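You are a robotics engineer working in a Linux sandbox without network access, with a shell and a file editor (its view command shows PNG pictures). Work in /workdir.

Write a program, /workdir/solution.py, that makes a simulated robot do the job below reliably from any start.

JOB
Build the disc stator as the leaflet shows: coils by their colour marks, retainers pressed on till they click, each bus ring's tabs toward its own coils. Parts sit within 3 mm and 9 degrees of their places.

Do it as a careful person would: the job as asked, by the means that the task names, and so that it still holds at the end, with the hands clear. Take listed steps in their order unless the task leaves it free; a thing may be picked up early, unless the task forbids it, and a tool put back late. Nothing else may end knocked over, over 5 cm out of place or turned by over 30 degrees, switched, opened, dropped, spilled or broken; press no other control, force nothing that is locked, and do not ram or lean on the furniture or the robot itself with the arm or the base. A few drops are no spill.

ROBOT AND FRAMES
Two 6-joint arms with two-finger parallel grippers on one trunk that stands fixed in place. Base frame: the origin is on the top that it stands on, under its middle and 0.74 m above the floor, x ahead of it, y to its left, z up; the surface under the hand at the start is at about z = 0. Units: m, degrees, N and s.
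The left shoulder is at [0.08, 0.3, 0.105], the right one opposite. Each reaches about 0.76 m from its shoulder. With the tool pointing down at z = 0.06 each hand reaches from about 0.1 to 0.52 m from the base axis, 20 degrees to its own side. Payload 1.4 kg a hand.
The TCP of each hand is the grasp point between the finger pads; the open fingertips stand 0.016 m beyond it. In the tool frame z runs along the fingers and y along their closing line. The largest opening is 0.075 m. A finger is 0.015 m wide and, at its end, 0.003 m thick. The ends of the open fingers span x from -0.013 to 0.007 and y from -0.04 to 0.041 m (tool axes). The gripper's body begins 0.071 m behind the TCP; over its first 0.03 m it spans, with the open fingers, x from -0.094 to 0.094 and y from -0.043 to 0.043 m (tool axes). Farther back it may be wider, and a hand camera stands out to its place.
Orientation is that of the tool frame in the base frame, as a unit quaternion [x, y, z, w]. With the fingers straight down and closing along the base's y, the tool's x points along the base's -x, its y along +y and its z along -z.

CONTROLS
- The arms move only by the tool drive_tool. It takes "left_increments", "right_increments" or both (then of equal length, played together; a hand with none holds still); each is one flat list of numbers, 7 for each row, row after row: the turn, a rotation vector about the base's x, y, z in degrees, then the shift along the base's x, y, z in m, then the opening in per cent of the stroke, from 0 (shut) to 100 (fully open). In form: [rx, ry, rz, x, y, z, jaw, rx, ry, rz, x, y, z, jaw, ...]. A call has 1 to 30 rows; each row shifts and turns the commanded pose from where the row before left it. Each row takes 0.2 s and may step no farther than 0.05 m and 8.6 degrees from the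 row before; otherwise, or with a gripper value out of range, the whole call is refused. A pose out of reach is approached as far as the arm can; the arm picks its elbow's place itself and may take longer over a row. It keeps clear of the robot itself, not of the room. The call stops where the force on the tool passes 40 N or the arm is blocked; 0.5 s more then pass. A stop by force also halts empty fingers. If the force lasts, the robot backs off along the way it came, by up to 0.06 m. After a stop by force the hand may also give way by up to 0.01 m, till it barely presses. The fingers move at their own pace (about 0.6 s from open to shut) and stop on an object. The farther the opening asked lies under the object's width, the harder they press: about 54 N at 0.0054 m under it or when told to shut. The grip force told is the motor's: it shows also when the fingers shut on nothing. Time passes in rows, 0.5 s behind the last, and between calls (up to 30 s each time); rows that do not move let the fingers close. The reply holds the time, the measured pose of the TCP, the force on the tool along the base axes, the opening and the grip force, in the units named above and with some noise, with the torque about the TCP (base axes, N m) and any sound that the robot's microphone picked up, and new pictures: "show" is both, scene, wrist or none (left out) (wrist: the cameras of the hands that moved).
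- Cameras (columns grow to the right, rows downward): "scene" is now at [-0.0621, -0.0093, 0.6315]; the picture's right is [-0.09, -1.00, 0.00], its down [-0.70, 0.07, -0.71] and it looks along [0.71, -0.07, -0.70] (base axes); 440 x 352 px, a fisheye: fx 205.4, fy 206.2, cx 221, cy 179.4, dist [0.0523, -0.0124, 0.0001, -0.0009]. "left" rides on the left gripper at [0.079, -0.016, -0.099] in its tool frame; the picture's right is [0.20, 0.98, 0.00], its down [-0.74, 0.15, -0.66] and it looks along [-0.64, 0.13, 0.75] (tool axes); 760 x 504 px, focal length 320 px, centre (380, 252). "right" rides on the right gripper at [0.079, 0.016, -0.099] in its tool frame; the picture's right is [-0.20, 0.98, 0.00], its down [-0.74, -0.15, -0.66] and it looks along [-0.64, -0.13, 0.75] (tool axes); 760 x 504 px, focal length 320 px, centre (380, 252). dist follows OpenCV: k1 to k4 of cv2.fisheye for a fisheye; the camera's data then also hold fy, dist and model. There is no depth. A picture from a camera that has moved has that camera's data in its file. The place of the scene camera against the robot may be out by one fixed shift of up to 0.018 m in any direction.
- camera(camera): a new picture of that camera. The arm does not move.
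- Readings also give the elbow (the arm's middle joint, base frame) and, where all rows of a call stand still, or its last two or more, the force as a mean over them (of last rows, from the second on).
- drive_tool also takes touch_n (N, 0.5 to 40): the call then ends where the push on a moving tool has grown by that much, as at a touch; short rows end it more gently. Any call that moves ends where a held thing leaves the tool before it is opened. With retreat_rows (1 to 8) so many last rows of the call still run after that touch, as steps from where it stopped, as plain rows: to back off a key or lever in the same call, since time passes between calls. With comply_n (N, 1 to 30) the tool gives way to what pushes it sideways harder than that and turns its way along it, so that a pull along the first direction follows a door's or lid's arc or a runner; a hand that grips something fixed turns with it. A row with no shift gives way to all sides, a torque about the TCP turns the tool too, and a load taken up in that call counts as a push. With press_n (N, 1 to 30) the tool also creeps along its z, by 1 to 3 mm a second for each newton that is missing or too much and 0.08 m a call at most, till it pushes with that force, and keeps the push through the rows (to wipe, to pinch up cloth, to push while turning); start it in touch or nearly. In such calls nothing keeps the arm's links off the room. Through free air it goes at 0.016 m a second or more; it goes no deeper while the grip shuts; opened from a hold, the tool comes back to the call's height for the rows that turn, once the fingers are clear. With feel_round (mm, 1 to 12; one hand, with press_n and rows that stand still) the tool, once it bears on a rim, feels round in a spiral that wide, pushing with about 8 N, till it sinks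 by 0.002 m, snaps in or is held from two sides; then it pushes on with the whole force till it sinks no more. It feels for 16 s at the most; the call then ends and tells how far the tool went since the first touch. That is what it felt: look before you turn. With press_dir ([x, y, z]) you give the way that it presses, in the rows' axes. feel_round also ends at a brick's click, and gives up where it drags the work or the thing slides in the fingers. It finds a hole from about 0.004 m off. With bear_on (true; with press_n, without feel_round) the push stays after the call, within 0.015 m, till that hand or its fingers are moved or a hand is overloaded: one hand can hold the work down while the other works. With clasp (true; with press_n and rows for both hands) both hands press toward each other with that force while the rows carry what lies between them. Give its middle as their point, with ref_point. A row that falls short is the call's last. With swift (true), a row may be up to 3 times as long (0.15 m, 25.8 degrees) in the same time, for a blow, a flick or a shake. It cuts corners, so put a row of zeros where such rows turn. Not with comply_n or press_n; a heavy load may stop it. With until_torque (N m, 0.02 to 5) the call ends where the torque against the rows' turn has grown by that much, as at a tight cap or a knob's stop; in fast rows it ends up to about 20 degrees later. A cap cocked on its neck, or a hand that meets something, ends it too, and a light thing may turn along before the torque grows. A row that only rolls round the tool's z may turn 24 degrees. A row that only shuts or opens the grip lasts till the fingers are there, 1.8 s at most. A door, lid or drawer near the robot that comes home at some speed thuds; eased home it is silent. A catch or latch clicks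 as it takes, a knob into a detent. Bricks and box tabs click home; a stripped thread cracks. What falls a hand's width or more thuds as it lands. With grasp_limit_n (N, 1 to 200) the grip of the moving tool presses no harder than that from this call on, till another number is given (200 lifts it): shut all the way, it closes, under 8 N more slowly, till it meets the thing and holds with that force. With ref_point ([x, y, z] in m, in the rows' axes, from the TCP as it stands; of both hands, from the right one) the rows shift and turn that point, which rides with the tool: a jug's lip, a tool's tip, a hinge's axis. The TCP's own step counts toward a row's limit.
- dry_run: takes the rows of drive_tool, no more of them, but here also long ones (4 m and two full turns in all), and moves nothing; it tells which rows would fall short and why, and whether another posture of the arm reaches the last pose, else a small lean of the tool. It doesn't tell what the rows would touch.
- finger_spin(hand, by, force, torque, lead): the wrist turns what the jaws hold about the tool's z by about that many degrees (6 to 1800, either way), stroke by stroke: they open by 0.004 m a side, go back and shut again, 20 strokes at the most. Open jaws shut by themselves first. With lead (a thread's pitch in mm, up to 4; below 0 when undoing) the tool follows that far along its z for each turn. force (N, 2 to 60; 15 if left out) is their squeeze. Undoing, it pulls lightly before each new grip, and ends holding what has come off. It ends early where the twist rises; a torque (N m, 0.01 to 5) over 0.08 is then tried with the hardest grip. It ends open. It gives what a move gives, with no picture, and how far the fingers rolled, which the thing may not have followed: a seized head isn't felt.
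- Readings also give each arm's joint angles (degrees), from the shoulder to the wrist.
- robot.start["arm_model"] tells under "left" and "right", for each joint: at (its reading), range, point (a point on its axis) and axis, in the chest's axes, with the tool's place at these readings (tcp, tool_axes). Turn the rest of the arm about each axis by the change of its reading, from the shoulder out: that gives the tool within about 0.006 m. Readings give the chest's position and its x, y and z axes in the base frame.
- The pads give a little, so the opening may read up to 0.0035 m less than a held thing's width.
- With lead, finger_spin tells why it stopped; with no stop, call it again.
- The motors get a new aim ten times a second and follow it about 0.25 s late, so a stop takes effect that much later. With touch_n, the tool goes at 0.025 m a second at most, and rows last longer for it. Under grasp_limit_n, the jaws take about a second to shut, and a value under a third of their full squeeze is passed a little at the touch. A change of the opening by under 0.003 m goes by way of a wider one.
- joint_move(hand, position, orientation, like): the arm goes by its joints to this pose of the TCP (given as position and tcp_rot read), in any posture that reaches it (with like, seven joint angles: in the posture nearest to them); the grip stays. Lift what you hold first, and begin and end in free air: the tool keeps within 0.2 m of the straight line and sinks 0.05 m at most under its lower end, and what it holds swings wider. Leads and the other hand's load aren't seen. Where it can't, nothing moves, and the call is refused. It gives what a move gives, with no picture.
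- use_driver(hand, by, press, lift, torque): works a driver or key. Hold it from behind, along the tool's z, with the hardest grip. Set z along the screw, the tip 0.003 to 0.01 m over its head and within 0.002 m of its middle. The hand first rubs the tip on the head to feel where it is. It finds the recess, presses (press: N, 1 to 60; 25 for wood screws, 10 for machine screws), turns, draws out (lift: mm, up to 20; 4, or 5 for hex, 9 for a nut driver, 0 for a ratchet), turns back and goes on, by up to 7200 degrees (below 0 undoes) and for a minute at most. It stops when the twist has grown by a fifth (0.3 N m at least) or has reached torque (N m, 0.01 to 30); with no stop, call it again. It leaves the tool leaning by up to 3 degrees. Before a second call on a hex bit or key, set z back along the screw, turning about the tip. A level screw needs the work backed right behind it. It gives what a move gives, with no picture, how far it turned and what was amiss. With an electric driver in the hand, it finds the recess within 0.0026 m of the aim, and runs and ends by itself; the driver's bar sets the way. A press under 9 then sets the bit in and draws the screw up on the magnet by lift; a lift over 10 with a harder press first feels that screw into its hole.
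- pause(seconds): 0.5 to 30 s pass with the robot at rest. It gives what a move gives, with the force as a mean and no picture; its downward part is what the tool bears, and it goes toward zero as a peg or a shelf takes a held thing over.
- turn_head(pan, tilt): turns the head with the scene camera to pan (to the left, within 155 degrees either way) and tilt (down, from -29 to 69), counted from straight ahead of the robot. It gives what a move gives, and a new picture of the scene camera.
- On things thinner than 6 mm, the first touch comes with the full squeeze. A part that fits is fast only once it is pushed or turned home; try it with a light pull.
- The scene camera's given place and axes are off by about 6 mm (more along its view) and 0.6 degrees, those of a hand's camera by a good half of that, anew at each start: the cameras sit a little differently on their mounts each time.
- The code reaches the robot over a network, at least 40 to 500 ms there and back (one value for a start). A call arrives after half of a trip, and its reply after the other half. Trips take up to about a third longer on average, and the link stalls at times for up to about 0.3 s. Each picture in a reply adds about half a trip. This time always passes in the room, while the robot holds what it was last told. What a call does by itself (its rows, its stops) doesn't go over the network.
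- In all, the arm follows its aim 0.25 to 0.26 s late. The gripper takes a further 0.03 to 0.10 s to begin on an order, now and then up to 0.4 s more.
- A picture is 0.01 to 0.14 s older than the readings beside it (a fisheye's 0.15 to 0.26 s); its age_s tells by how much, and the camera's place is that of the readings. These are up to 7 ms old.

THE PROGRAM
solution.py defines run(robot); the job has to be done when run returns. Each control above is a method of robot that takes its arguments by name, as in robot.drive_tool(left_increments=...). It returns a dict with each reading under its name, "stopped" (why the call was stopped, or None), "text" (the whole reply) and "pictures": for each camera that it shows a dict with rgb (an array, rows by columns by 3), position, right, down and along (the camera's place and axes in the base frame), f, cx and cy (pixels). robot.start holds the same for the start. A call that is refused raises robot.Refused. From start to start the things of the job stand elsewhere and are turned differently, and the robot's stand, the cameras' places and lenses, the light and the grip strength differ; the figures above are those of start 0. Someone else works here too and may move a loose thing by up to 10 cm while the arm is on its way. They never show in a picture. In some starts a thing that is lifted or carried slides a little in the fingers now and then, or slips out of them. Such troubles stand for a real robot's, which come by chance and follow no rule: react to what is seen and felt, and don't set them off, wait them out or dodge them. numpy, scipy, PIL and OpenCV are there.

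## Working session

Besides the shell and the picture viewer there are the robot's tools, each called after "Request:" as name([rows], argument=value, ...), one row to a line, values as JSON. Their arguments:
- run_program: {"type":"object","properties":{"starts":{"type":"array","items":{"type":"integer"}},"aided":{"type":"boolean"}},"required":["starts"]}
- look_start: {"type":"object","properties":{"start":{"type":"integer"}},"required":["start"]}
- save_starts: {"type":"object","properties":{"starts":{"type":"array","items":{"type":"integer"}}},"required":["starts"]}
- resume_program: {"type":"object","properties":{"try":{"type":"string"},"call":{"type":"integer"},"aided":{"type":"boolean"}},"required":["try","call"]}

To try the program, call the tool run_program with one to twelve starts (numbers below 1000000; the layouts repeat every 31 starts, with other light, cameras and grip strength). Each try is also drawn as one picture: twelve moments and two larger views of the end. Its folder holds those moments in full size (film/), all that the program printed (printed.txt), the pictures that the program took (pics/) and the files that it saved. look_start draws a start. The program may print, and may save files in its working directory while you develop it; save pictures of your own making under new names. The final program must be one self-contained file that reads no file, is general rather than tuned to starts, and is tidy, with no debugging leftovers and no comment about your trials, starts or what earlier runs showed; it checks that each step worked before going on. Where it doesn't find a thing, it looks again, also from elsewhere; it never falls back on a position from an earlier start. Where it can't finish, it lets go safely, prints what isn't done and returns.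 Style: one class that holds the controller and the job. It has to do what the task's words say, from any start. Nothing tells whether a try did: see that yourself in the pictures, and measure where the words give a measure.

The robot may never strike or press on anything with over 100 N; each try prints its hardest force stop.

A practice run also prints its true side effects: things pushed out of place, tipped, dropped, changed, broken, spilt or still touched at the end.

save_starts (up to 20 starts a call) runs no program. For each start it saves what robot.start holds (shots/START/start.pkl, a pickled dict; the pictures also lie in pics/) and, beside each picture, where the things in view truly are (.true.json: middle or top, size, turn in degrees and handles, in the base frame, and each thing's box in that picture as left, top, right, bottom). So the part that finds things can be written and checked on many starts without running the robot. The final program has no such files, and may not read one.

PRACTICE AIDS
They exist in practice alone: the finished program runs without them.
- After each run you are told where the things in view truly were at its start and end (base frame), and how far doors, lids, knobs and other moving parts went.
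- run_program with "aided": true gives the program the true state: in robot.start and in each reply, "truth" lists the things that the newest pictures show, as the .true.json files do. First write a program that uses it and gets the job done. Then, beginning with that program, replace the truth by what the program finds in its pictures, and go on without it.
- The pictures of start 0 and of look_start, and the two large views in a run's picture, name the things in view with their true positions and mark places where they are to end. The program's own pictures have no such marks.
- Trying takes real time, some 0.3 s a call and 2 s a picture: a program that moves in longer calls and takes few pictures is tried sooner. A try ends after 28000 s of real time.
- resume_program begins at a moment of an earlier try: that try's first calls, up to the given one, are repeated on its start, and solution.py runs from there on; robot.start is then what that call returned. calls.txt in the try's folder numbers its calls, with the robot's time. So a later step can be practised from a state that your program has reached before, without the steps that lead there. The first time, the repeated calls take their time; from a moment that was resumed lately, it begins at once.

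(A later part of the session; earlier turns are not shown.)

Request:
run_program(starts=[0,3,7])

```text
start 0: the program ran to its end; ended at 81 s after 64 calls; force stops 0; side effects: none; picture: runs/011_start0/film.png
truly, at the start (base frame, m): red coil middle [0.279, 0.255, 0.016], turned -112.0 degrees; blue coil middle [0.295, 0.453, 0.016], turned -147.0 degrees; blue coil middle [0.404, 0.217, 0.016], turned -14.0 degrees; red coil middle [0.487, 0.355, 0.016], turned -97.0 degrees; yellow coil middle [0.399, 0.371, 0.016], turned -2.0 degrees; red bus ring middle [0.536, -0.26, 0.004], turned 101.0 degrees; yellow bus ring middle [0.337, -0.374, 0.004], turned 71.0 degrees; blue bus ring middle [0.193, -0.174, 0.004], turned -128.0 degrees; coil retainer middle [0.187, 0.02, 0.006], turned 146.0 degrees; coil retainer middle [0.394, -0.1, 0.006], turned -157.0 degrees; coil retainer middle [0.26, -0.099, 0.006], turned 152.0 degrees; coil retainer middle [0.383, -0.152, 0.006], turned -175.0 degrees; coil retainer middle [0.491, -0.116, 0.006], turned -172.0 degrees; coil retainer middle [0.312, -0.204, 0.006], turned -123.0 degrees; stator yoke middle [0.32, 0.08, 0.034], turned -90.0 degrees; leaflet middle [0.648, 0.08, 0.133], turned -86.0 degrees
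truly, at the end (base frame, m): red coil middle [0.279, 0.255, 0.016], turned -112.0 degrees; blue coil middle [0.295, 0.453, 0.016], turned -147.0 degrees; blue coil middle [0.404, 0.217, 0.016], turned -14.0 degrees; red coil middle [0.487, 0.355, 0.016], turned -97.0 degrees; yellow coil middle [0.399, 0.371, 0.016], turned -2.0 degrees; red bus ring middle [0.536, -0.26, 0.004], turned 101.0 degrees; yellow bus ring middle [0.337, -0.374, 0.004], turned 71.0 degrees; blue bus ring middle [0.193, -0.174, 0.004], turned -128.0 degrees; coil retainer middle [0.187, 0.02, 0.006], turned 146.0 degrees; coil retainer middle [0.394, -0.1, 0.006], turned -157.0 degrees; coil retainer middle [0.26, -0.099, 0.006], turned 152.0 degrees; coil retainer middle [0.383, -0.152, 0.006], turned -175.0 degrees; coil retainer middle [0.491, -0.116, 0.006], turned -172.0 degrees; coil retainer middle [0.312, -0.204, 0.006], turned -123.0 degrees; stator yoke middle [0.32, 0.08, 0.034], turned -90.0 degrees; leaflet middle [0.648, 0.08, 0.133], turned -86.0 degrees
1  -0.37]
43.2 cmd [2.08 2.43 0.  ] pos [ 2.5  1.4 -0.1] qc [-0.48  0.02 -0.03  0.01  0.   -0.48] q [-0.46  0.2  -0.28 -0.12 -0.1  -0.37]
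44.2 cmd [1.82 2.13 0.  ] pos [2.4 1.5 0.1] qc [-0.42  0.02 -0.03  0.01  0.   -0.42] q [-0.46  0.1  -0.28 -0.02 -0.1  -0.37]
45.1 cmd [1.56 1.82 0.  ] pos [ 2.4  1.5 -0.1] qc [-0.36  0.02 -0.02  0.01  0.   -0.36] q [-0.46  0.1  -0.18 -0.02 -0.1  -0.37]
46.0 cmd [1.3  1.52 0.  ] pos [ 2.   1.1 -0.2] qc [-0.3   0.01 -0.02  0.01  0.   -0.3 ] q [-0.36  0.1  -0.18 -0.02 -0.1  -0.37]
46.9 cmd [1.04 1.22 0.  ] pos [ 2.   1.1 -0.1] qc [-0.24  0.01 -0.02  0.01  0.   -0.24] q [-0.36  0.1  -0.18 -0.02 -0.1  -0.37]
47.8 cmd [0.78 0.91 0.  ] pos [ 1.8  0.9 -0.1] qc [-0.18  0.01 -0.01  0.    0.   -0.18] q [-0.26  0.1  -0.18 -0.02 -0.1  -0.37]
48.7 cmd [0.52 0.61 0.  ] pos [ 1.4  0.4 -0.1] qc [-0.12  0.01 -0.01  0.    0.   -0.12] q [-0.16  0.1  -0.18 -0.02 -0.1  -0.37]
49.7 cmd [0.26 0.3  0.  ] pos [ 1.  -0.1  0.1] qc [-0.06  0.   -0.01  0.    0.   -0.06] q [-0.16  0.1  -0.18 -0.02 -0.1  -0.37]
50.6 cmd [ 0. -0.  0.] pos [ 0.6 -0.2 -0.4] qc [0. 0. 0. 0. 0. 0.] q [-0.06  0.1  -0.08 -0.12 -0.1  -0.37]

52.1 cmd [0. 4. 0.] pos [-0.6  2.9 -1.4] qc [-0.47 -0.59  0.85 -0.26  0.   -0.47] q [-0.26 -0.3   0.72 -0.22 -0.1  -0.37]
58.8 cmd [0.  5.2 0. ] pos [-0.7  3.  -1.4] qc [-0.61 -0.77  1.1  -0.33  0.   -0.61] q [-0.26 -0.3   0.82 -0.22 -0.1  -0.37]
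65.6 cmd [0.  6.4 0. ] pos [-0.7  3.1 -1.3] qc [-0.75 -0.95  1.35 -0.41  0.   -0.75] q [-0.26 -0.3   0.82 -0.32 -0.1  -0.37]

67.5 cmd [0.  6.4 6. ] pos [0.  2.6 3.8] qc [-0.75 -0.96  0.02  0.95  0.   -0.75] q [-0.36 -0.6  -0.08  0.38 -0.1  -0.37]
69.4 cmd [0.  6.4 0. ] pos [-0.7  3.4  0.1] qc [-0.75 -0.95  1.35 -0.41  0.   -0.75] q [-0.36 -0.5   0.72 -0.12 -0.1  -0.37]
71.3 cmd [0.  6.4 6. ] pos [1.5 1.6 5.4] qc [-0.75 -0.96  0.02  0.95  0.   -0.75] q [-0.36 -0.4  -0.78  0.68 -0.1  -0.37]
73.3 cmd [0.  6.4 0. ] pos [-1.2  3.1 -0.5] qc [-0.75 -0.95  1.35 -0.41  0.   -0.75] q [-0.26 -0.5   0.92 -0.22 -0.1  -0.37]
75.2 cmd [0.  6.4 6. ] pos [0.3 2.4 5.3] qc [-0.75 -0.96  0.02  0.95  0.   -0.75] q [-0.36 -0.5  -0.48  0.78 -0.1  -0.37]
77.1 cmd [0.  6.4 0. ] pos [-1.2  3.7 -0.9] qc [-0.75 -0.95  1.35 -0.41  0.   -0.75] q [-0.36 -0.6   1.02 -0.22 -0.1  -0.37]
79.0 cmd [0.  6.4 6. ] pos [0.2 2.9 4.7] qc [-0.75 -0.96  0.02  0.95  0.   -0.75] q [-0.36 -0.5  -0.28  0.68 -0.1  -0.37]
81.0 cmd [0.  6.4 0. ] pos [-0.4  2.8  1. ] qc [-0.75 -0.95  1.35 -0.41  0.   -0.75] q [-0.26 -0.5   0.52 -0.02 -0.1  -0.37]

start 3: the program ran to its end; ended at 102 s after 64 calls; force stops 0; side effects: none; picture: runs/011_start3/film.png
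truly, at the start (base frame, m): red coil middle [0.313, 0.279, 0.016], turned 73.0 degrees; yellow coil middle [0.324, 0.415, 0.016], turned -52.0 degrees; blue coil middle [0.469, 0.191, 0.016], turned 92.0 degrees; red coil middle [0.446, 0.397, 0.016], turned 50.0 degrees; yellow coil middle [0.507, 0.471, 0.016], turned -116.0 degrees; red bus ring middle [0.394, -0.226, 0.004], turned -136.0 degrees; yellow bus ring middle [0.263, -0.39, 0.004], turned -26.0 degrees; blue bus ring middle [0.175, -0.23, 0.004], turned 97.0 degrees; coil retainer middle [0.18, -0.025, 0.006], turned 5.0 degrees; coil retainer middle [0.208, -0.14, 0.006], turned 127.0 degrees; coil retainer middle [0.249, -0.013, 0.006], turned -167.0 degrees; coil retainer middle [0.34, -0.07, 0.006], turned -123.0 degrees; coil retainer middle [0.396, -0.048, 0.006], turned 176.0 degrees; coil retainer middle [0.367, -0.152, 0.006], turned 95.0 degrees; stator yoke middle [0.32, 0.13, 0.034], turned -90.0 degrees; leaflet middle [0.645, 0.195, 0.133], turned -89.0 degrees
truly, at the end (base frame, m): red coil middle [0.313, 0.279, 0.016], turned 73.0 degrees; yellow coil middle [0.324, 0.415, 0.016], turned -52.0 degrees; blue coil middle [0.231, 0.468, 0.016], turned -71.0 degrees; blue coil middle [0.469, 0.191, 0.016], turned 92.0 degrees; red coil middle [0.446, 0.397, 0.016], turned 50.0 degrees; yellow coil middle [0.507, 0.471, 0.016], turned -116.0 degrees; red bus ring middle [0.394, -0.226, 0.004], turned -136.0 degrees; yellow bus ring middle [0.263, -0.39, 0.004], turned -26.0 degrees; blue bus ring middle [0.175, -0.23, 0.004], turned 97.0 degrees; coil retainer middle [0.18, -0.025, 0.006], turned 5.0 degrees; coil retainer middle [0.208, -0.14, 0.006], turned 127.0 degrees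; coil retainer middle [0.249, -0.013, 0.006], turned -167.0 degrees; coil retainer middle [0.34, -0.07, 0.006], turned -123.0 degrees; coil retainer middle [0.396, -0.048, 0.006], turned 176.0 degrees; coil retainer middle [0.367, -0.152, 0.006], turned 95.0 degrees; stator yoke middle [0.32, 0.13, 0.034], turned -90.0 degrees
0.37]
57.9 cmd [2.08 2.43 0.  ] pos [ 2.7  3.  -0.2] qc [-0.48  0.02 -0.03  0.01  0.   -0.48] q [-0.68  0.08 -0.17  0.08 -0.1  -0.37]
59.2 cmd [1.82 2.13 0.  ] pos [ 2.   2.3 -0.1] qc [-0.42  0.02 -0.03  0.01  0.   -0.42] q [-0.58  0.08 -0.17  0.08 -0.1  -0.37]
60.4 cmd [1.56 1.82 0.  ] pos [ 1.5  2.  -0.2] qc [-0.36  0.01 -0.02  0.01  0.   -0.36] q [-0.48  0.08 -0.07  0.08 -0.1  -0.37]
61.7 cmd [1.3  1.52 0.  ] pos [ 1.8  2.  -0.3] qc [-0.3   0.01 -0.02  0.01  0.   -0.3 ] q [-0.48  0.08 -0.07  0.08 -0.1  -0.37]
63.0 cmd [1.04 1.22 0.  ] pos [ 1.6  1.8 -0.1] qc [-0.24  0.01 -0.01  0.    0.   -0.24] q [-0.38  0.08 -0.07  0.08 -0.1  -0.37]
64.2 cmd [0.78 0.91 0.  ] pos [ 1.4  1.6 -0.1] qc [-0.18  0.01 -0.01  0.    0.   -0.18] q [-0.38  0.08 -0.07  0.08 -0.1  -0.37]
65.5 cmd [0.52 0.61 0.  ] pos [1.4 0.4 0.6] qc [-0.12  0.   -0.01  0.    0.   -0.12] q [-0.18  0.08 -0.37  0.08 -0.1  -0.27]
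66.7 cmd [0.26 0.3  0.  ] pos [1.5 0.4 0.7] qc [-0.06  0.   -0.    0.    0.   -0.06] q [-0.18  0.08 -0.37  0.08 -0.1  -0.27]
68.0 cmd [ 0. -0.  0.] pos [ 0.6 -0.3  0.8] qc [0. 0. 0. 0. 0. 0.] q [-0.08  0.08 -0.27  0.08 -0.1  -0.17]

69.8 cmd [0. 4. 0.] pos [-0.4  3.7 -0.4] qc [-0.47 -0.59  0.85 -0.26  0.   -0.47] q [-0.48 -0.32  0.63 -0.02 -0.1  -0.27]
76.9 cmd [0.  5.2 0. ] pos [-0.5  3.9 -0.3] qc [-0.61 -0.77  1.11 -0.34  0.   -0.61] q [-0.48 -0.42  0.63 -0.02 -0.1  -0.27]
84.0 cmd [0.  6.4 0. ] pos [-0.5  4.  -0.2] qc [-0.75 -0.95  1.36 -0.41  0.   -0.75] q [-0.48 -0.42  0.73 -0.02 -0.1  -0.27]

86.2 cmd [0.  6.4 6. ] pos [0.4 3.6 5.2] qc [-0.75 -0.96  0.02  0.94  0.   -0.75] q [-0.58 -0.62 -0.37  0.78 -0.1  -0.27]
88.5 cmd [0.  6.4 0. ] pos [-1.   4.2  0.4] qc [-0.75 -0.95  1.36 -0.41  0.   -0.75] q [-0.48 -0.62  0.83 -0.02 -0.1  -0.27]
90.9 cmd [0.  6.4 6. ] pos [0.2 3.7 4.8] qc [-0.75 -0.96  0.02  0.94  0.   -0.75] q [-0.48 -0.62 -0.27  0.78 -0.1  -0.27]
93.1 cmd [0.  6.4 0. ] pos [-0.3  3.8  1.7] qc [-0.75 -0.95  1.36 -0.41  0.   -0.75] q [-0.48 -0.62  0.43  0.18 -0.   -0.27]
95.4 cmd [0.  6.4 6. ] pos [-0.1  3.6  4.9] qc [-0.75 -0.96  0.02  0.94  0.   -0.75] q [-0.48 -0.62 -0.27  0.78 -0.   -0.27]
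97.7 cmd [0.  6.4 0. ] pos [-0.7  4.3  1.1] qc [-0.75 -0.95  1.36 -0.41  0.   -0.75] q [-0.48 -0.62  0.63  0.08 -0.   -0.27]
99.9 cmd [0.  6.4 6. ] pos [-0.4  3.6  4.7] qc [-0.75 -0.96  0.02  0.94  0.   -0.75] q [-0.38 -0.62 -0.27  0.78 -0.   -0.27]
102.2 cmd [0.  6.4 0. ] pos [-1.1  4.7  0.2] qc [-0.75 -0.95  1.36 -0.41  0.   -0.75] q [-0.48 -0.62  0.93 -0.02 -0.   -0.27]

start 7: the program ran to its end; ended at 78 s after 64 calls; force stops 0; side effects: none; picture: runs/011_start7/film.png
truly, at the start (base frame, m): red coil middle [0.362, 0.365, 0.016], turned 157.0 degrees; yellow coil middle [0.197, 0.341, 0.016], turned -24.0 degrees; blue coil middle [0.229, 0.555, 0.016], turned -32.0 degrees; blue coil middle [0.455, 0.373, 0.016], turned -41.0 degrees; yellow coil middle [0.312, 0.448, 0.016], turned -98.0 degrees; red bus ring middle [0.401, -0.163, 0.004], turned -64.0 degrees; yellow bus ring middle [0.457, -0.3, 0.004], turned -162.0 degrees; blue bus ring middle [0.111, -0.173, 0.004], turned -58.0 degrees; coil retainer middle [0.22, 0.033, 0.006], turned 116.0 degrees; coil retainer middle [0.166, -0.088, 0.006], turned -97.0 degrees; coil retainer middle [0.441, 0.061, 0.006], turned 175.0 degrees; coil retainer middle [0.296, -0.013, 0.006], turned 147.0 degrees; coil retainer middle [0.348, 0.034, 0.006], turned -169.0 degrees; coil retainer middle [0.387, -0.079, 0.006], turned -122.0 degrees; stator yoke middle [0.32, 0.18, 0.034], turned -90.0 degrees; leaflet middle [0.641, 0.168, 0.133], turned -90.0 degrees
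truly, at the end (base frame, m): red coil middle [0.362, 0.365, 0.016], turned 157.0 degrees; blue coil middle [0.229, 0.555, 0.016], turned -32.0 degrees; blue coil middle [0.455, 0.373, 0.016], turned -41.0 degrees; yellow coil middle [0.312, 0.448, 0.016], turned -98.0 degrees; red bus ring middle [0.401, -0.163, 0.004], turned -64.0 degrees; yellow bus ring middle [0.457, -0.3, 0.004], turned -162.0 degrees; blue bus ring middle [0.111, -0.173, 0.004], turned -58.0 degrees; coil retainer middle [0.22, 0.033, 0.006], turned 116.0 degrees; coil retainer middle [0.166, -0.088, 0.006], turned -97.0 degrees; coil retainer middle [0.441, 0.061, 0.006], turned 175.0 degrees; coil retainer middle [0.296, -0.013, 0.006], turned 147.0 degrees; coil retainer middle [0.348, 0.034, 0.006], turned -169.0 degrees; coil retainer middle [0.387, -0.079, 0.006], turned -122.0 degrees; stator yoke middle [0.32, 0.18, 0.034], turned -90.0 degrees; leaflet middle [0.641, 0.168, 0.133], turned -90.0 degrees
-0.11 -0.28]
40.7 cmd [2.08 2.43 0.  ] pos [2.6 1.4 0.5] qc [-0.48  0.02 -0.03  0.01 -0.   -0.48] q [-0.48  0.05 -0.16 -0.08 -0.11 -0.28]
41.6 cmd [1.82 2.13 0.  ] pos [2.6 1.4 0.5] qc [-0.42  0.02 -0.03  0.01 -0.   -0.42] q [-0.48  0.05 -0.16 -0.08 -0.11 -0.28]
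42.5 cmd [1.56 1.82 0.  ] pos [2.4 0.9 0.5] qc [-0.36  0.01 -0.02  0.01 -0.   -0.36] q [-0.38  0.05 -0.16 -0.08 -0.11 -0.18]
43.4 cmd [1.3  1.52 0.  ] pos [2.1 0.5 0.8] qc [-0.3   0.01 -0.02  0.01 -0.   -0.3 ] q [-0.28  0.05 -0.26 -0.08 -0.11 -0.18]
44.2 cmd [1.04 1.22 0.  ] pos [1.1 0.8 0. ] qc [-0.24  0.01 -0.01  0.   -0.   -0.24] q [-0.28  0.05 -0.06 -0.08 -0.11 -0.18]
45.1 cmd [0.78 0.91 0.  ] pos [ 0.8  0.1 -0.3] qc [-0.18  0.01 -0.01  0.   -0.   -0.18] q [-0.18  0.05 -0.06 -0.08 -0.11 -0.18]
46.0 cmd [0.52 0.61 0.  ] pos [ 0.8  0.1 -0.3] qc [-0.12  0.01 -0.01  0.   -0.   -0.12] q [-0.18  0.05 -0.06 -0.08 -0.11 -0.18]
46.8 cmd [0.26 0.3  0.  ] pos [ 0.4 -0.4 -0.3] qc [-0.06  0.   -0.    0.   -0.   -0.06] q [ 0.02  0.05 -0.06 -0.08 -0.11 -0.18]
47.7 cmd [ 0. -0.  0.] pos [ 0.2 -0.6 -0.1] qc [0. 0. 0. 0. 0. 0.] q [ 0.02  0.05 -0.06 -0.08 -0.11 -0.18]

49.2 cmd [0. 4. 0.] pos [-0.8  2.8 -0.8] qc [-0.47 -0.59  0.86 -0.26 -0.   -0.47] q [-0.28 -0.55  0.94 -0.38 -0.11 -0.18]
55.8 cmd [0.  5.2 0. ] pos [-1.   3.  -0.9] qc [-0.61 -0.77  1.11 -0.34 -0.   -0.61] q [-0.28 -0.55  1.04 -0.38 -0.11 -0.18]
62.5 cmd [0.  6.4 0. ] pos [-1.   3.1 -0.8] qc [-0.75 -0.95  1.36 -0.41 -0.   -0.75] q [-0.28 -0.55  1.04 -0.38 -0.11 -0.18]

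64.4 cmd [0.  6.4 6. ] pos [-0.2  2.5  5.2] qc [-0.75 -0.96  0.02  0.94 -0.   -0.75] q [-0.28 -0.55 -0.36  0.82 -0.11 -0.18]
66.2 cmd [0.  6.4 0. ] pos [-1.4  2.8 -0.5] qc [-0.75 -0.95  1.36 -0.41 -0.   -0.75] q [-0.28 -0.55  1.04 -0.28 -0.11 -0.18]
68.1 cmd [0.  6.4 6. ] pos [0.  2.9 4.9] qc [-0.75 -0.96  0.02  0.94 -0.   -0.75] q [-0.38 -0.65 -0.26  0.72 -0.11 -0.18]
70.0 cmd [0.  6.4 0. ] pos [-0.9  3.4 -0.1] qc [-0.75 -0.95  1.36 -0.41 -0.   -0.75] q [-0.38 -0.55  0.94 -0.18 -0.11 -0.18]
71.8 cmd [0.  6.4 6. ] pos [-0.6  3.2  5. ] qc [-0.75 -0.96  0.02  0.94 -0.   -0.75] q [-0.38 -0.75 -0.06  0.72 -0.11 -0.18]
73.7 cmd [0.  6.4 0. ] pos [-0.6  3.4  0.7] qc [-0.75 -0.95  1.36 -0.41 -0.   -0.75] q [-0.38 -0.65  0.84 -0.18 -0.01 -0.18]
75.6 cmd [0.  6.4 6. ] pos [-0.7  3.2  4.2] qc [-0.75 -0.96  0.02  0.94 -0.   -0.75] q [-0.38 -0.65  0.04  0.52 -0.01 -0.18]
77.5 cmd [0.  6.4 0. ] pos [-1.4  3.3 -0.6] qc [-0.75 -0.95  1.36 -0.41 -0.   -0.75] q [-0.38 -0.65  1.14 -0.38 -0.01 -0.18]
```

```bash
cd /workdir/src; wc -l *.py; cat build.sh; cat a_geometry.py
```

```text
   247 a_geometry.py
   189 b_vision.py
   100 c_arm.py
  1087 core.py
   551 d_job.py
    67 debug.py
  2241 total
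#!/bin/bash
cd /workdir/src
cat a_geometry.py b_vision.py c_arm.py d_job.py > core.py
if [ "$1" = final ]; then cp core.py ../solution.py; else cat core.py debug.py $1 > ../solution.py; fi
python3 -c "import ast;ast.parse(open('/workdir/solution.py').read())"
"""Builds the disc stator in the leaflet's order: six coils, six retainers, three bus rings.

Everything is located by fitting the edges of its shape to a hand-camera picture. The cameras are
calibrated on the fingers and the arms on the yoke, and each part is lined up with its seat in a
picture that shows both. Poses are 4x4 matrices in metres; shapes are drawn in millimetres.
"""
from itertools import product
from types import SimpleNamespace as Record

import cv2
import numpy as np
from scipy.optimize import least_squares
from scipy.spatial import ConvexHull
from scipy.spatial.transform import Rotation

MM = 1e-3
RED, YELLOW, BLUE, WHITE, COPPER, DARK, PLAIN = range(7)
COLOURS = ('red', 'yellow', 'blue', 'white')


# ---------------------------------------------------------------- poses

def frame(turn=None, place=(0, 0, 0)):
    pose = np.eye(4)
    if turn is not None:
        pose[:3, :3] = turn
    pose[:3, 3] = place
    return pose


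def inverse(pose):
    return frame(pose[:3, :3].T, -pose[:3, :3].T @ pose[:3, 3])


def apply(pose, points):
    return points @ pose[:3, :3].T + pose[:3, 3]


def spin(vector):
    return cv2.Rodrigues(np.array(vector, float))[0]


def nudge(step):
    """The pose of a shift and a rotation vector."""
    return frame(spin(step[3:]), step[:3])


def offset(first, second):
    """The shift and rotation vector that lead from one pose to another, in the first one's axes."""
    change = inverse(first) @ second
    return np.r_[change[:3, 3], Rotation.from_matrix(change[:3, :3]).as_rotvec()]


def flat(x=0, y=0, z=0, yaw=0):
    return frame(spin([0, 0, np.radians(yaw)]), (x, y, z))


def raised(pose, height):
    return flat(z=height) @ pose


def bearing(vector):
    return np.degrees(np.arctan2(vector[1], vector[0]))


def levelled(pose):
    return flat(*pose[:2, 3], yaw=bearing(pose[:2, 0]))


def apart(first, second):
    return np.linalg.norm(first[:2, 3] - second[:2, 3])


def pointing(heading, pitch=0, lean=0):
    """A tool with its fingers down, its camera looking along the heading."""
    turn = Rotation.from_euler('ZYX', [heading, -pitch, lean], degrees=True).as_matrix()
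    return frame(turn @ np.diag([-1, 1, -1]))


def grid(step, *spans):
    """Shifts along x, y and z, up to the given spans either way."""
    axes = [np.arange(-(span // step), span // step + 1) * step for span in spans]
    return np.stack(np.meshgrid(*axes), -1).reshape(-1, 3)


# ---------------------------------------------------------------- shapes

def arc(radius, start, end, count):
    angles = np.radians(np.linspace(start, end, count))
    return np.c_[np.cos(angles), np.sin(angles)] * radius


def polygon(radius, sides):
    return arc(radius, 0, 360, sides + 1)[:-1]


def trapezoid(inner, outer, short, long):
    return np.array([[inner, -short], [outer, -long], [outer, long], [inner, short]])


def rounded(corners, width):
    """The outline that keeps the given distance from a convex polygon."""
    sides = np.roll(corners, -1, axis=0) - corners
    outward = [bearing(side) - 90 for side in sides]
    return np.vstack([corner + arc(width, start, start + (end - start) % 360, 4)
                      for corner, start, end in zip(corners, np.roll(outward, 1), outward)])


def lifted(outline, height):
    return np.c_[outline, np.full(len(outline), height)] * MM


def solid(*corners):
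    """A convex body, as its bounding planes."""
    return np.unique(ConvexHull(np.vstack(corners)).equations.round(6), axis=0)


def prism(outline, bottom, top):
    return solid(lifted(outline, bottom), lifted(outline, top))


def edges(corners, counts, shade, plane=(0, 0, 1), closed=True, sharp=1, facing=0, trim=0.12):
    """Samples of an outline. Each row holds a point, the directions along and out of the outline,
    the shade inside, whether that shade ends there, and whether it shows only on the near (1) or
    far (-1) side."""
    ends = np.roll(corners, -1, axis=0)[:len(corners) - (not closed)]
    rows = []
    for start, end, count in zip(corners, ends, np.broadcast_to(counts, len(ends))):
        along = (end - start) / np.linalg.norm(end - start)
        out = np.cross(along, plane) / np.linalg.norm(np.cross(along, plane))
        for share in np.linspace(trim, 1 - trim, count) if count > 1 else [0.5] * count:
            rows.append(np.r_[start + share * (end - start), along, out, shade, sharp, facing])
    return np.array(rows)


def moved(pose, rows):
    turn = pose[:3, :3].T
    return np.c_[apply(pose, rows[:, :3]), rows[:, 3:6] @ turn, rows[:, 6:9] @ turn, rows[:, 9:]]


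PIN_RADIUS, DISC_TOP, TOOTH_TOP, PIN_TOP, HUB_TOP, POST_TOP = 51.15, 10, 34.27, 41, 37, 67.2


def yoke_shape():
    """Tooth k lies at 60 k degrees, beside a mark of colour k modulo 3."""
    mark = np.vstack([arc(87.3, -17.97, 17.97, 17), arc(73.36, 17.97, -17.97, 15)])
    top, foot = trapezoid(44.25, 58.12, 10.2, 18.83), trapezoid(42.7, 59.5, 11.2, 20.5)
    tooth = np.vstack([lifted(foot, DISC_TOP), lifted(foot, 29), lifted(top, TOOTH_TOP)])
    pin = np.vstack([lifted(polygon(3.3, 8) + (PIN_RADIUS, 0), z) for z in (TOOTH_TOP, PIN_TOP)])
    post, tip = polygon(11.6, 6), lifted(polygon(8.77, 6), POST_TOP)
    rows = [edges(tip, 4, PLAIN, sharp=0, trim=0.2)]
    bodies = [prism(polygon(90, 24), 0, DISC_TOP - 1), prism(polygon(15.3, 12), DISC_TOP, HUB_TOP),
              solid(lifted(post, HUB_TOP), lifted(post, 60), tip)]
    for k in range(6):
        turn = flat(yaw=60 * k)
        rows += [moved(turn, edges(lifted(mark, DISC_TOP), [1] * 16 + [6] + [1] * 14 + [6], k % 3, trim=0.18)),
                 moved(turn, edges(lifted(top, TOOTH_TOP), [5, 10, 5, 6], PLAIN, sharp=0))]
        bodies += [solid(apply(turn, tooth)), solid(apply(turn, pin))]
    return Record(edges=np.vstack(rows), bodies=bodies)


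def leaflet_shape():
    """The board that leans back from its foot along the y axis."""
    face = np.array([[55, 210, 80], [0, 210, 0], [0, -210, 0], [55, -210, 80]]) * MM
    back = lifted(trapezoid(0, 193, 210, 210), 0), lifted(trapezoid(180, 193, 210, 210), 265)
    rows = edges(face, [6, 30, 6], WHITE, plane=(-80, 0, 55), closed=False, trim=0.04)
    return Record(edges=rows, bodies=[solid(*back)])


def finger_sections(width, side):
    """The four corners of one finger at each of its bends, from the tip up, in the tool's frame."""
    levels = [(16.03, 2.83, -5.91), (-10.95, 7.57, -27.15), (-46, 22.18, -58), (-70, 25, -80)]
    corners = np.array([[(6, thick, z), (6, 0, z), (far, 0, z), (far, thick, z)] for z, thick, far in levels])
    return (corners * MM + (0, width / 2, 0)) * (1, side, 1)


def finger_shape(width):
    rows, bodies = [], []
    for side in (-1, 1):
        sections = finger_sections(width, side)
        outer = edges(sections[:3, 0], [14, 20], DARK, (1, 0, 0), closed=False, trim=0.1)
        inner = edges(np.array([sections[0, 1], sections[0, 2], sections[1, 2]]), [4, 20], DARK, (0, 1, 0),
                      closed=False, trim=0.18)
        outer[:, 6:9], inner[:, 6:9] = (0, side, 0), (0, -side, 0)
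        rows += [outer, inner]
        bodies += [solid(*sections[:2]), solid(*sections[1:])]
    bodies.append(prism(trapezoid(-94, 10, 65, 65), -150, -70))
    return Record(edges=np.vstack(rows), bodies=bodies)


def gripper_points(width):
    """Points over the fingers, the gripper's body and the camera, for checks of clearance."""
    points = [np.array(list(product((-94, -45, 10), (-65, -30, 0, 30, 65), (-71, -160)))) * MM,
              np.array([(x, y, z) for x, z in ((62, -115), (96, -85), (112, -103)) for y in (-42, 0, 42)]) * MM]
    for side in (-1, 1):
        sections = finger_sections(width, side)
        for low, high, count in zip(sections, sections[1:], (8, 5, 3)):
            slices = np.linspace(low, high, count)
            points += [np.linspace(slices[:, a], slices[:, b], 6).reshape(-1, 3) for a, b in ((0, 3), (1, 2))]
    return np.vstack(points)


def grip(heading, width, centre=0, cost=0):
    """A way to hold a part: the tool's heading in the part's frame, and where the jaws meet it."""
    return Record(heading=heading, width=width * MM, centre=centre * MM, cost=cost)


def coil_shape(colour):
    """The long side lies toward +x; the leads stand on the short side."""
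    window = trapezoid(-8.55, 8.55, 11.3, 21.05)
    rim, counts = rounded(window, 7.97), [0, 0, 0, 9, 1, 1, 1, 18, 1, 1, 1, 9, 0, 0, 0, 10]
    rows = [edges(lifted(rim, 23.2), counts, colour, facing=-1, trim=0.05),
            edges(lifted(rim, 21.5), counts, colour, facing=1, trim=0.05),
            edges(lifted(rim, 0), counts, colour, facing=1, sharp=0, trim=0.05),
            edges(lifted(window[::-1], 23.2), [7, 14, 7, 8], colour, sharp=0)]
    leads = [prism(polygon(1.2, 4) + (-12.6, y), 23.2, 31) for y in (-10, 10)]
    return Record(name=f'{COLOURS[colour]} coil', shade=colour, edges=np.vstack(rows),
                  bodies=[prism(rim, 0, 23.2)] + leads, radius=30 * MM, tips=11 * MM, entry=TOOTH_TOP * MM, repeat=360,
                  grips=[grip(90, 33), grip(270, 33), grip(0, 58, 8.55, 6), grip(180, 58, 8.55, 6)])


def retainer_shape():
    rim = polygon(14, 60)
    rows = [edges(lifted(polygon(13.9, 60), 12), 1, WHITE, facing=-1),
            edges(lifted(rim, 12), 1, WHITE, facing=1, sharp=0), edges(lifted(rim, 0), 1, WHITE, facing=1)]
    return Record(name='retainer', shade=WHITE, edges=np.vstack(rows), bodies=[prism(polygon(14, 24), 0, 12)],
                  radius=14 * MM, tips=3 * MM, entry=PIN_TOP * MM, repeat=15,
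                  grips=[grip(heading, 28) for heading in range(0, 360, 15)])


def ring_shape(colour):
    """The tabs lie along x, at two corners of the hexagonal hole."""
    rim, tab = polygon(22, 60), trapezoid(23, 32.9, 5.92, 5.92)
    rows = [edges(lifted(rim, 7.9), 1, colour, facing=-1), edges(lifted(rim, 7.9), 1, colour, facing=1, sharp=0),
            edges(lifted(rim, 0), 1, colour, facing=1),
            edges(lifted(polygon(11.87, 6)[::-1], 7.9), 6, colour, sharp=0, trim=0.15)]
    rows += [edges(lifted(side * tab, 4.17), 5, COPPER, closed=False, trim=0.2) for side in (1, -1)]
    return Record(name=f'{COLOURS[colour]} bus ring', shade=colour, edges=np.vstack(rows),
                  bodies=[prism(polygon(22, 24), 0, 7.9), prism(np.vstack([tab, -tab]), 3.2, 4.17)],
                  radius=33 * MM, tips=1.5 * MM, entry=POST_TOP * MM, repeat=180,
                  grips=[grip(end + aside, 44, cost=abs(aside) / 10) for end in (0, 180) for aside in (0, 30, -30)])


YOKE, LEAFLET, RETAINER = yoke_shape(), leaflet_shape(), retainer_shape()
COILS, RINGS = [coil_shape(colour) for colour in range(3)], [ring_shape(colour) for colour in range(3)]
COLUMN = Record(bodies=[prism(polygon(60, 12), 0, 450)])
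```

```bash
cd /workdir/src; cat b_vision.py
```

```text
# ---------------------------------------------------------------- vision

def ramp(values, start, end):
    return np.clip((values - start) / (end - start), 0, 1)


def shades(rgb, table):
    """How much each pixel looks like each shade; white and dark are judged against the table's colour."""
    red, green, blue = cv2.split(rgb + 2)
    top, low = np.maximum(np.maximum(red, green), blue), np.minimum(np.minimum(red, green), blue)
    warm = (green - blue) / np.maximum(red - blue, 1)
    return [ramp(1 - np.maximum(green, blue) / red, 0.2, 0.6) * ramp(warm, 0.3, 0.15),
            ramp(1 - blue / np.minimum(red, green * 1.2), 0.25, 0.6) * ramp(warm, 0.45, 0.65),
            ramp(1 - red / blue, 0.4, 0.68),
            ramp(red / float(table[0]), 1.15, 1.75) * ramp(1 - low / top, 0.35, 0.22),
            ramp(1 - blue / red, 0.15, 0.4) * ramp(warm, 0.1, 0.22) * ramp(warm, 0.65, 0.5),
            ramp(top / float(table.max()), 0.85, 0.45),
            np.ones_like(red)]


def given_pose(picture):
    axes = np.c_[picture['right'], picture['down'], picture['along']]
    return frame(Rotation.from_matrix(axes).as_matrix(), picture['position'])


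def make_view(picture, pose, table=None):
    """A picture with its camera's lens and pose."""
    rgb = picture['rgb'].astype(np.float32)
    view = Record(rgb=rgb, pose=pose, size=np.array(rgb.shape[1::-1]), dist=picture.get('dist'),
                  focal=np.array([picture['f'], picture.get('fy', picture['f'])]),
                  centre=np.array([picture['cx'], picture['cy']]) - 0.5)
    if table is None:
        pixels, shown = image_of(view, grid(0.01, 0.2, 0.45, 0) + (0.25, 0, 0))
        table = np.median(sample(rgb, pixels[None, shown])[0], axis=0)
    view.table, view.shades = table, shades(rgb, table)
    return view


def project(view, points):
    """The pixels of points in the camera's frame."""
    slopes = points[..., :2] / np.maximum(points[..., 2:], 1e-3)
    if view.dist is not None:
        radius = np.linalg.norm(slopes, axis=-1, keepdims=True) + 1e-9
        angle = np.arctan(radius)
        slopes = slopes * angle / radius * np.polyval([*view.dist[::-1], 1], angle ** 2)
    return slopes * view.focal + view.centre


def image_of(view, points):
    """The pixels of points in the base frame, and which of them lie in the picture."""
    local = apply(inverse(view.pose), points)
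    pixels = project(view, local)
    return pixels, (local[:, 2] > 0.02) & (pixels > 4).all(1) & (pixels < view.size - 5).all(1)


def ground(view, pixel, height):
    """Where a pixel's ray meets a level plane."""
    slopes = (pixel - view.centre) / view.focal
    if view.dist is not None:
        slopes = cv2.fisheye.undistortPoints(slopes[None, None], np.eye(3), np.array(view.dist, float))[0, 0]
    ray = view.pose[:3, :3] @ np.r_[slopes, 1]
    return view.pose[:3, 3] + ray * (height - view.pose[2, 3]) / min(ray[2], -1e-3)


def sample(image, pixels):
    pixels = pixels.astype(np.float32)
    return cv2.remap(image, pixels[..., 0], pixels[..., 1], cv2.INTER_LINEAR, borderMode=cv2.BORDER_REPLICATE)


def hidden(view, points, things, margin):
    """Which points lie behind any of the things, given as shape and pose and grown by the margin."""
    covered = np.zeros(len(points), bool)
    for shape, pose in things:
        local, eye = apply(inverse(pose), points), apply(inverse(pose), view.pose[:3, 3])
        for planes in shape.bodies:
            here, there = (place @ planes[:, :3].T + planes[:, 3] - margin for place in (local, eye))
            share = here / np.where(np.abs(here - there) < 1e-9, 1e-9, here - there)
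            enters = np.where(here > 0, np.where(there <= 0, share, 2), 0).max(1)
            covered |= enters < np.where((here <= 0) & (there > 0), share, 1).min(1)
    return covered


def turned_to(view, rows):
    """The rays to edge samples, and which samples lie on the side of their shape where they show."""
    rays = rows[:, :3] - view.pose[:3, 3]
    rays /= np.linalg.norm(rays, axis=1, keepdims=True)
    return rays, (rows[:, 11] == 0) | (rows[:, 11] * (rays * rows[:, 6:9]).sum(1) < -0.05)


def visible(view, shape, pose, others):
    rows = moved(pose, shape.edges)
    points, (rays, shown) = rows[:, :3], turned_to(view, rows)
    return (shown & image_of(view, points)[1] & ~hidden(view, points, [(shape, pose)], -0.3 * MM)
            & ~hidden(view, points - 12 * MM * rays, [(shape, pose)], 0.8 * MM)
            & ~hidden(view, points - 3 * MM * rays, others, MM))


def find_edges(view, rows, reach):
    """Seeks each edge sample (in the camera's frame) across its outline, up to so many pixels away.
    Gives the pixels, the outline's normals and which samples were found."""
    pixels = project(view, rows[:, :3])
    along, out = (project(view, rows[:, :3] + 1e-4 * way) - pixels for way in (rows[:, 3:6], rows[:, 6:9]))
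    along /= np.linalg.norm(along, axis=1, keepdims=True) + 1e-12
    normals = along[:, ::-1] * (1, -1)
    normals *= np.where((normals * out).sum(1, keepdims=True) < 0, -1, 1)
    steps = np.arange(-reach - 2.5, reach + 2.6, 0.5)
    lines = pixels[:, None] + steps[:, None] * normals[:, None]
    rgb = sum(sample(view.rgb, lines + side * along[:, None]) for side in (-0.8, 0, 0.8)) / 3
    like = np.zeros(lines.shape[:2])
    for shade in np.unique(rows[:, 9]).astype(int):
        like[rows[:, 9] == shade] = sample(view.shades[shade], lines[rows[:, 9] == shade])
    slope = np.linalg.norm(rgb[:, 2:] - rgb[:, :-2], axis=2)
    before, here, after = slope[:, 2:-4], slope[:, 3:-3], slope[:, 4:-2]
    belongs = like[:, :-8] - rows[:, 10:11] * like[:, 8:]
    peak = (here >= before) & (here > after) & (belongs > 0.3) & (here > 5)
    score = peak * np.sqrt(here) * belongs * np.exp(-0.5 * (steps[4:-4] / reach) ** 2)
    best = np.arange(len(rows)), score.argmax(1)
    bend = np.minimum(before[best] - 2 * here[best] + after[best], -1e-6)
    shift = steps[4:-4][best[1]] + 0.25 * (before[best] - after[best]) / bend
    return pixels + shift[:, None] * normals, normals, score[best] > 0


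def fit(view, shape, pose, others, spread, reaches=(8, 5, 3, 2, 2)):
    """Fits a shape's edges to the picture, from a pose that may be off by the spread (mm and degrees).
    Gives the pose, its information matrix and how many of the visible edge samples agree."""
    first, back = pose, inverse(view.pose)
    prior = np.diag(np.r_[np.multiply(spread[:3], MM), np.radians(spread[3:])] ** -2)
    for reach in reaches:
        rows = shape.edges[visible(view, shape, pose, others) & ((shape.edges[:, 10] > 0) | (reach <= 3))]
        if len(rows) < 8:
            return Record(pose=first, information=np.zeros((6, 6)), count=0, share=0)
        pixels, normals, found = find_edges(view, moved(back @ pose, rows), reach)
        points, pixels, normals = rows[found, :3], pixels[found], normals[found]
        scale = max(0.35, reach / 5)
        for _ in range(4):
            local = apply(back @ pose, points)
            errors = ((project(view, local) - pixels) * normals).sum(1)
            slopes = np.c_[normals, -(normals * local[:, :2]).sum(1) / local[:, 2]] * view.focal[0] / local[:, 2:]
            slopes = slopes @ (back @ pose)[:3, :3]
            jacobian = np.c_[slopes, np.cross(points, slopes)]
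            weighted = jacobian.T / (1 + (errors / scale) ** 2) / (3 * scale) ** 2
            information = weighted @ jacobian
            pose = pose @ nudge(-np.linalg.solve(information + prior, weighted @ errors + prior @ offset(first, pose)))
    count = int((np.abs(errors) < 1).sum())
    return Record(pose=pose, information=information, count=count, share=count / len(rows))


def search(view, shape, poses, shifts, depth):
    """Moves each pose by the shift at which the shape's outline best divides its shades from their
    surroundings, judged so deep on either side. Gives the scores and poses, the best first."""
    back, ranked = inverse(view.pose), []
    steps = (shifts @ back[:3, :3].T)[:, None]
    for pose in poses:
        rows = moved(pose, shape.edges)
        rows = moved(back, rows[turned_to(view, rows)[1] & (rows[:, 10] > 0)])
        rows = rows[np.linspace(0, len(rows) - 1, 48).astype(int)]
        score = np.zeros(len(shifts))
        for shade, side in product(np.unique(rows[:, 9]).astype(int), (1, -1)):
            points = (rows[:, :3] - side * depth * rows[:, 6:9])[rows[:, 9] == shade]
            score += side * sample(view.shades[shade], project(view, points + steps)).sum(1)
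        ranked.append((score.max() / len(rows), frame(place=shifts[score.argmax()]) @ pose))
    return sorted(ranked, key=lambda entry: -entry[0])


def blobs(view, shade, others):
    """The places of patches of one shade that have about the size of a part and lie on the table."""
    mask = (view.shades[shade] > (0.75 if shade == WHITE else 0.45)).astype(np.uint8)
    _, _, stats, centres = cv2.connectedComponentsWithStats(mask)
    for area, centre in zip(stats[1:, cv2.CC_STAT_AREA], centres[1:]):
        place = ground(view, centre, 0.012)
        size = area * (np.linalg.norm(place - view.pose[:3, 3]) / view.focal[0] / MM) ** 2
        if area >= 8 and 120 < size < 7000 and not hidden(view, place[None], others, 0)[0]:
            around = sample(view.rgb, image_of(view, place + lifted(polygon(40, 24), 0))[0][None])[0] / view.table
            if ((around.min(1) > 0.55) & (around.max(1) < 1.3)).mean() > 0.3:
                yield flat(*place[:2])


def identify(view, shapes, guess, others):
    """Which of the shapes stands on the table about there, with its fit."""
    fits = []
    for shape in shapes:
        turns = [guess @ flat(yaw=yaw) for yaw in range(0, shape.repeat, 15)]
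        for score, pose in search(view, shape, turns, grid(2 * MM, 15 * MM, 15 * MM, 0), 2 * MM)[:2]:
            if score > 0.25:
                fits.append((shape, fit(view, shape, pose, others, (10, 10, 2, 1, 1, 15))))
    fits = [(shape, found) for shape, found in fits if found.share > 0.65 and found.count > 0.25 * len(shape.edges)]
    return max(fits, key=lambda entry: entry[1].share, default=(None, None))
```

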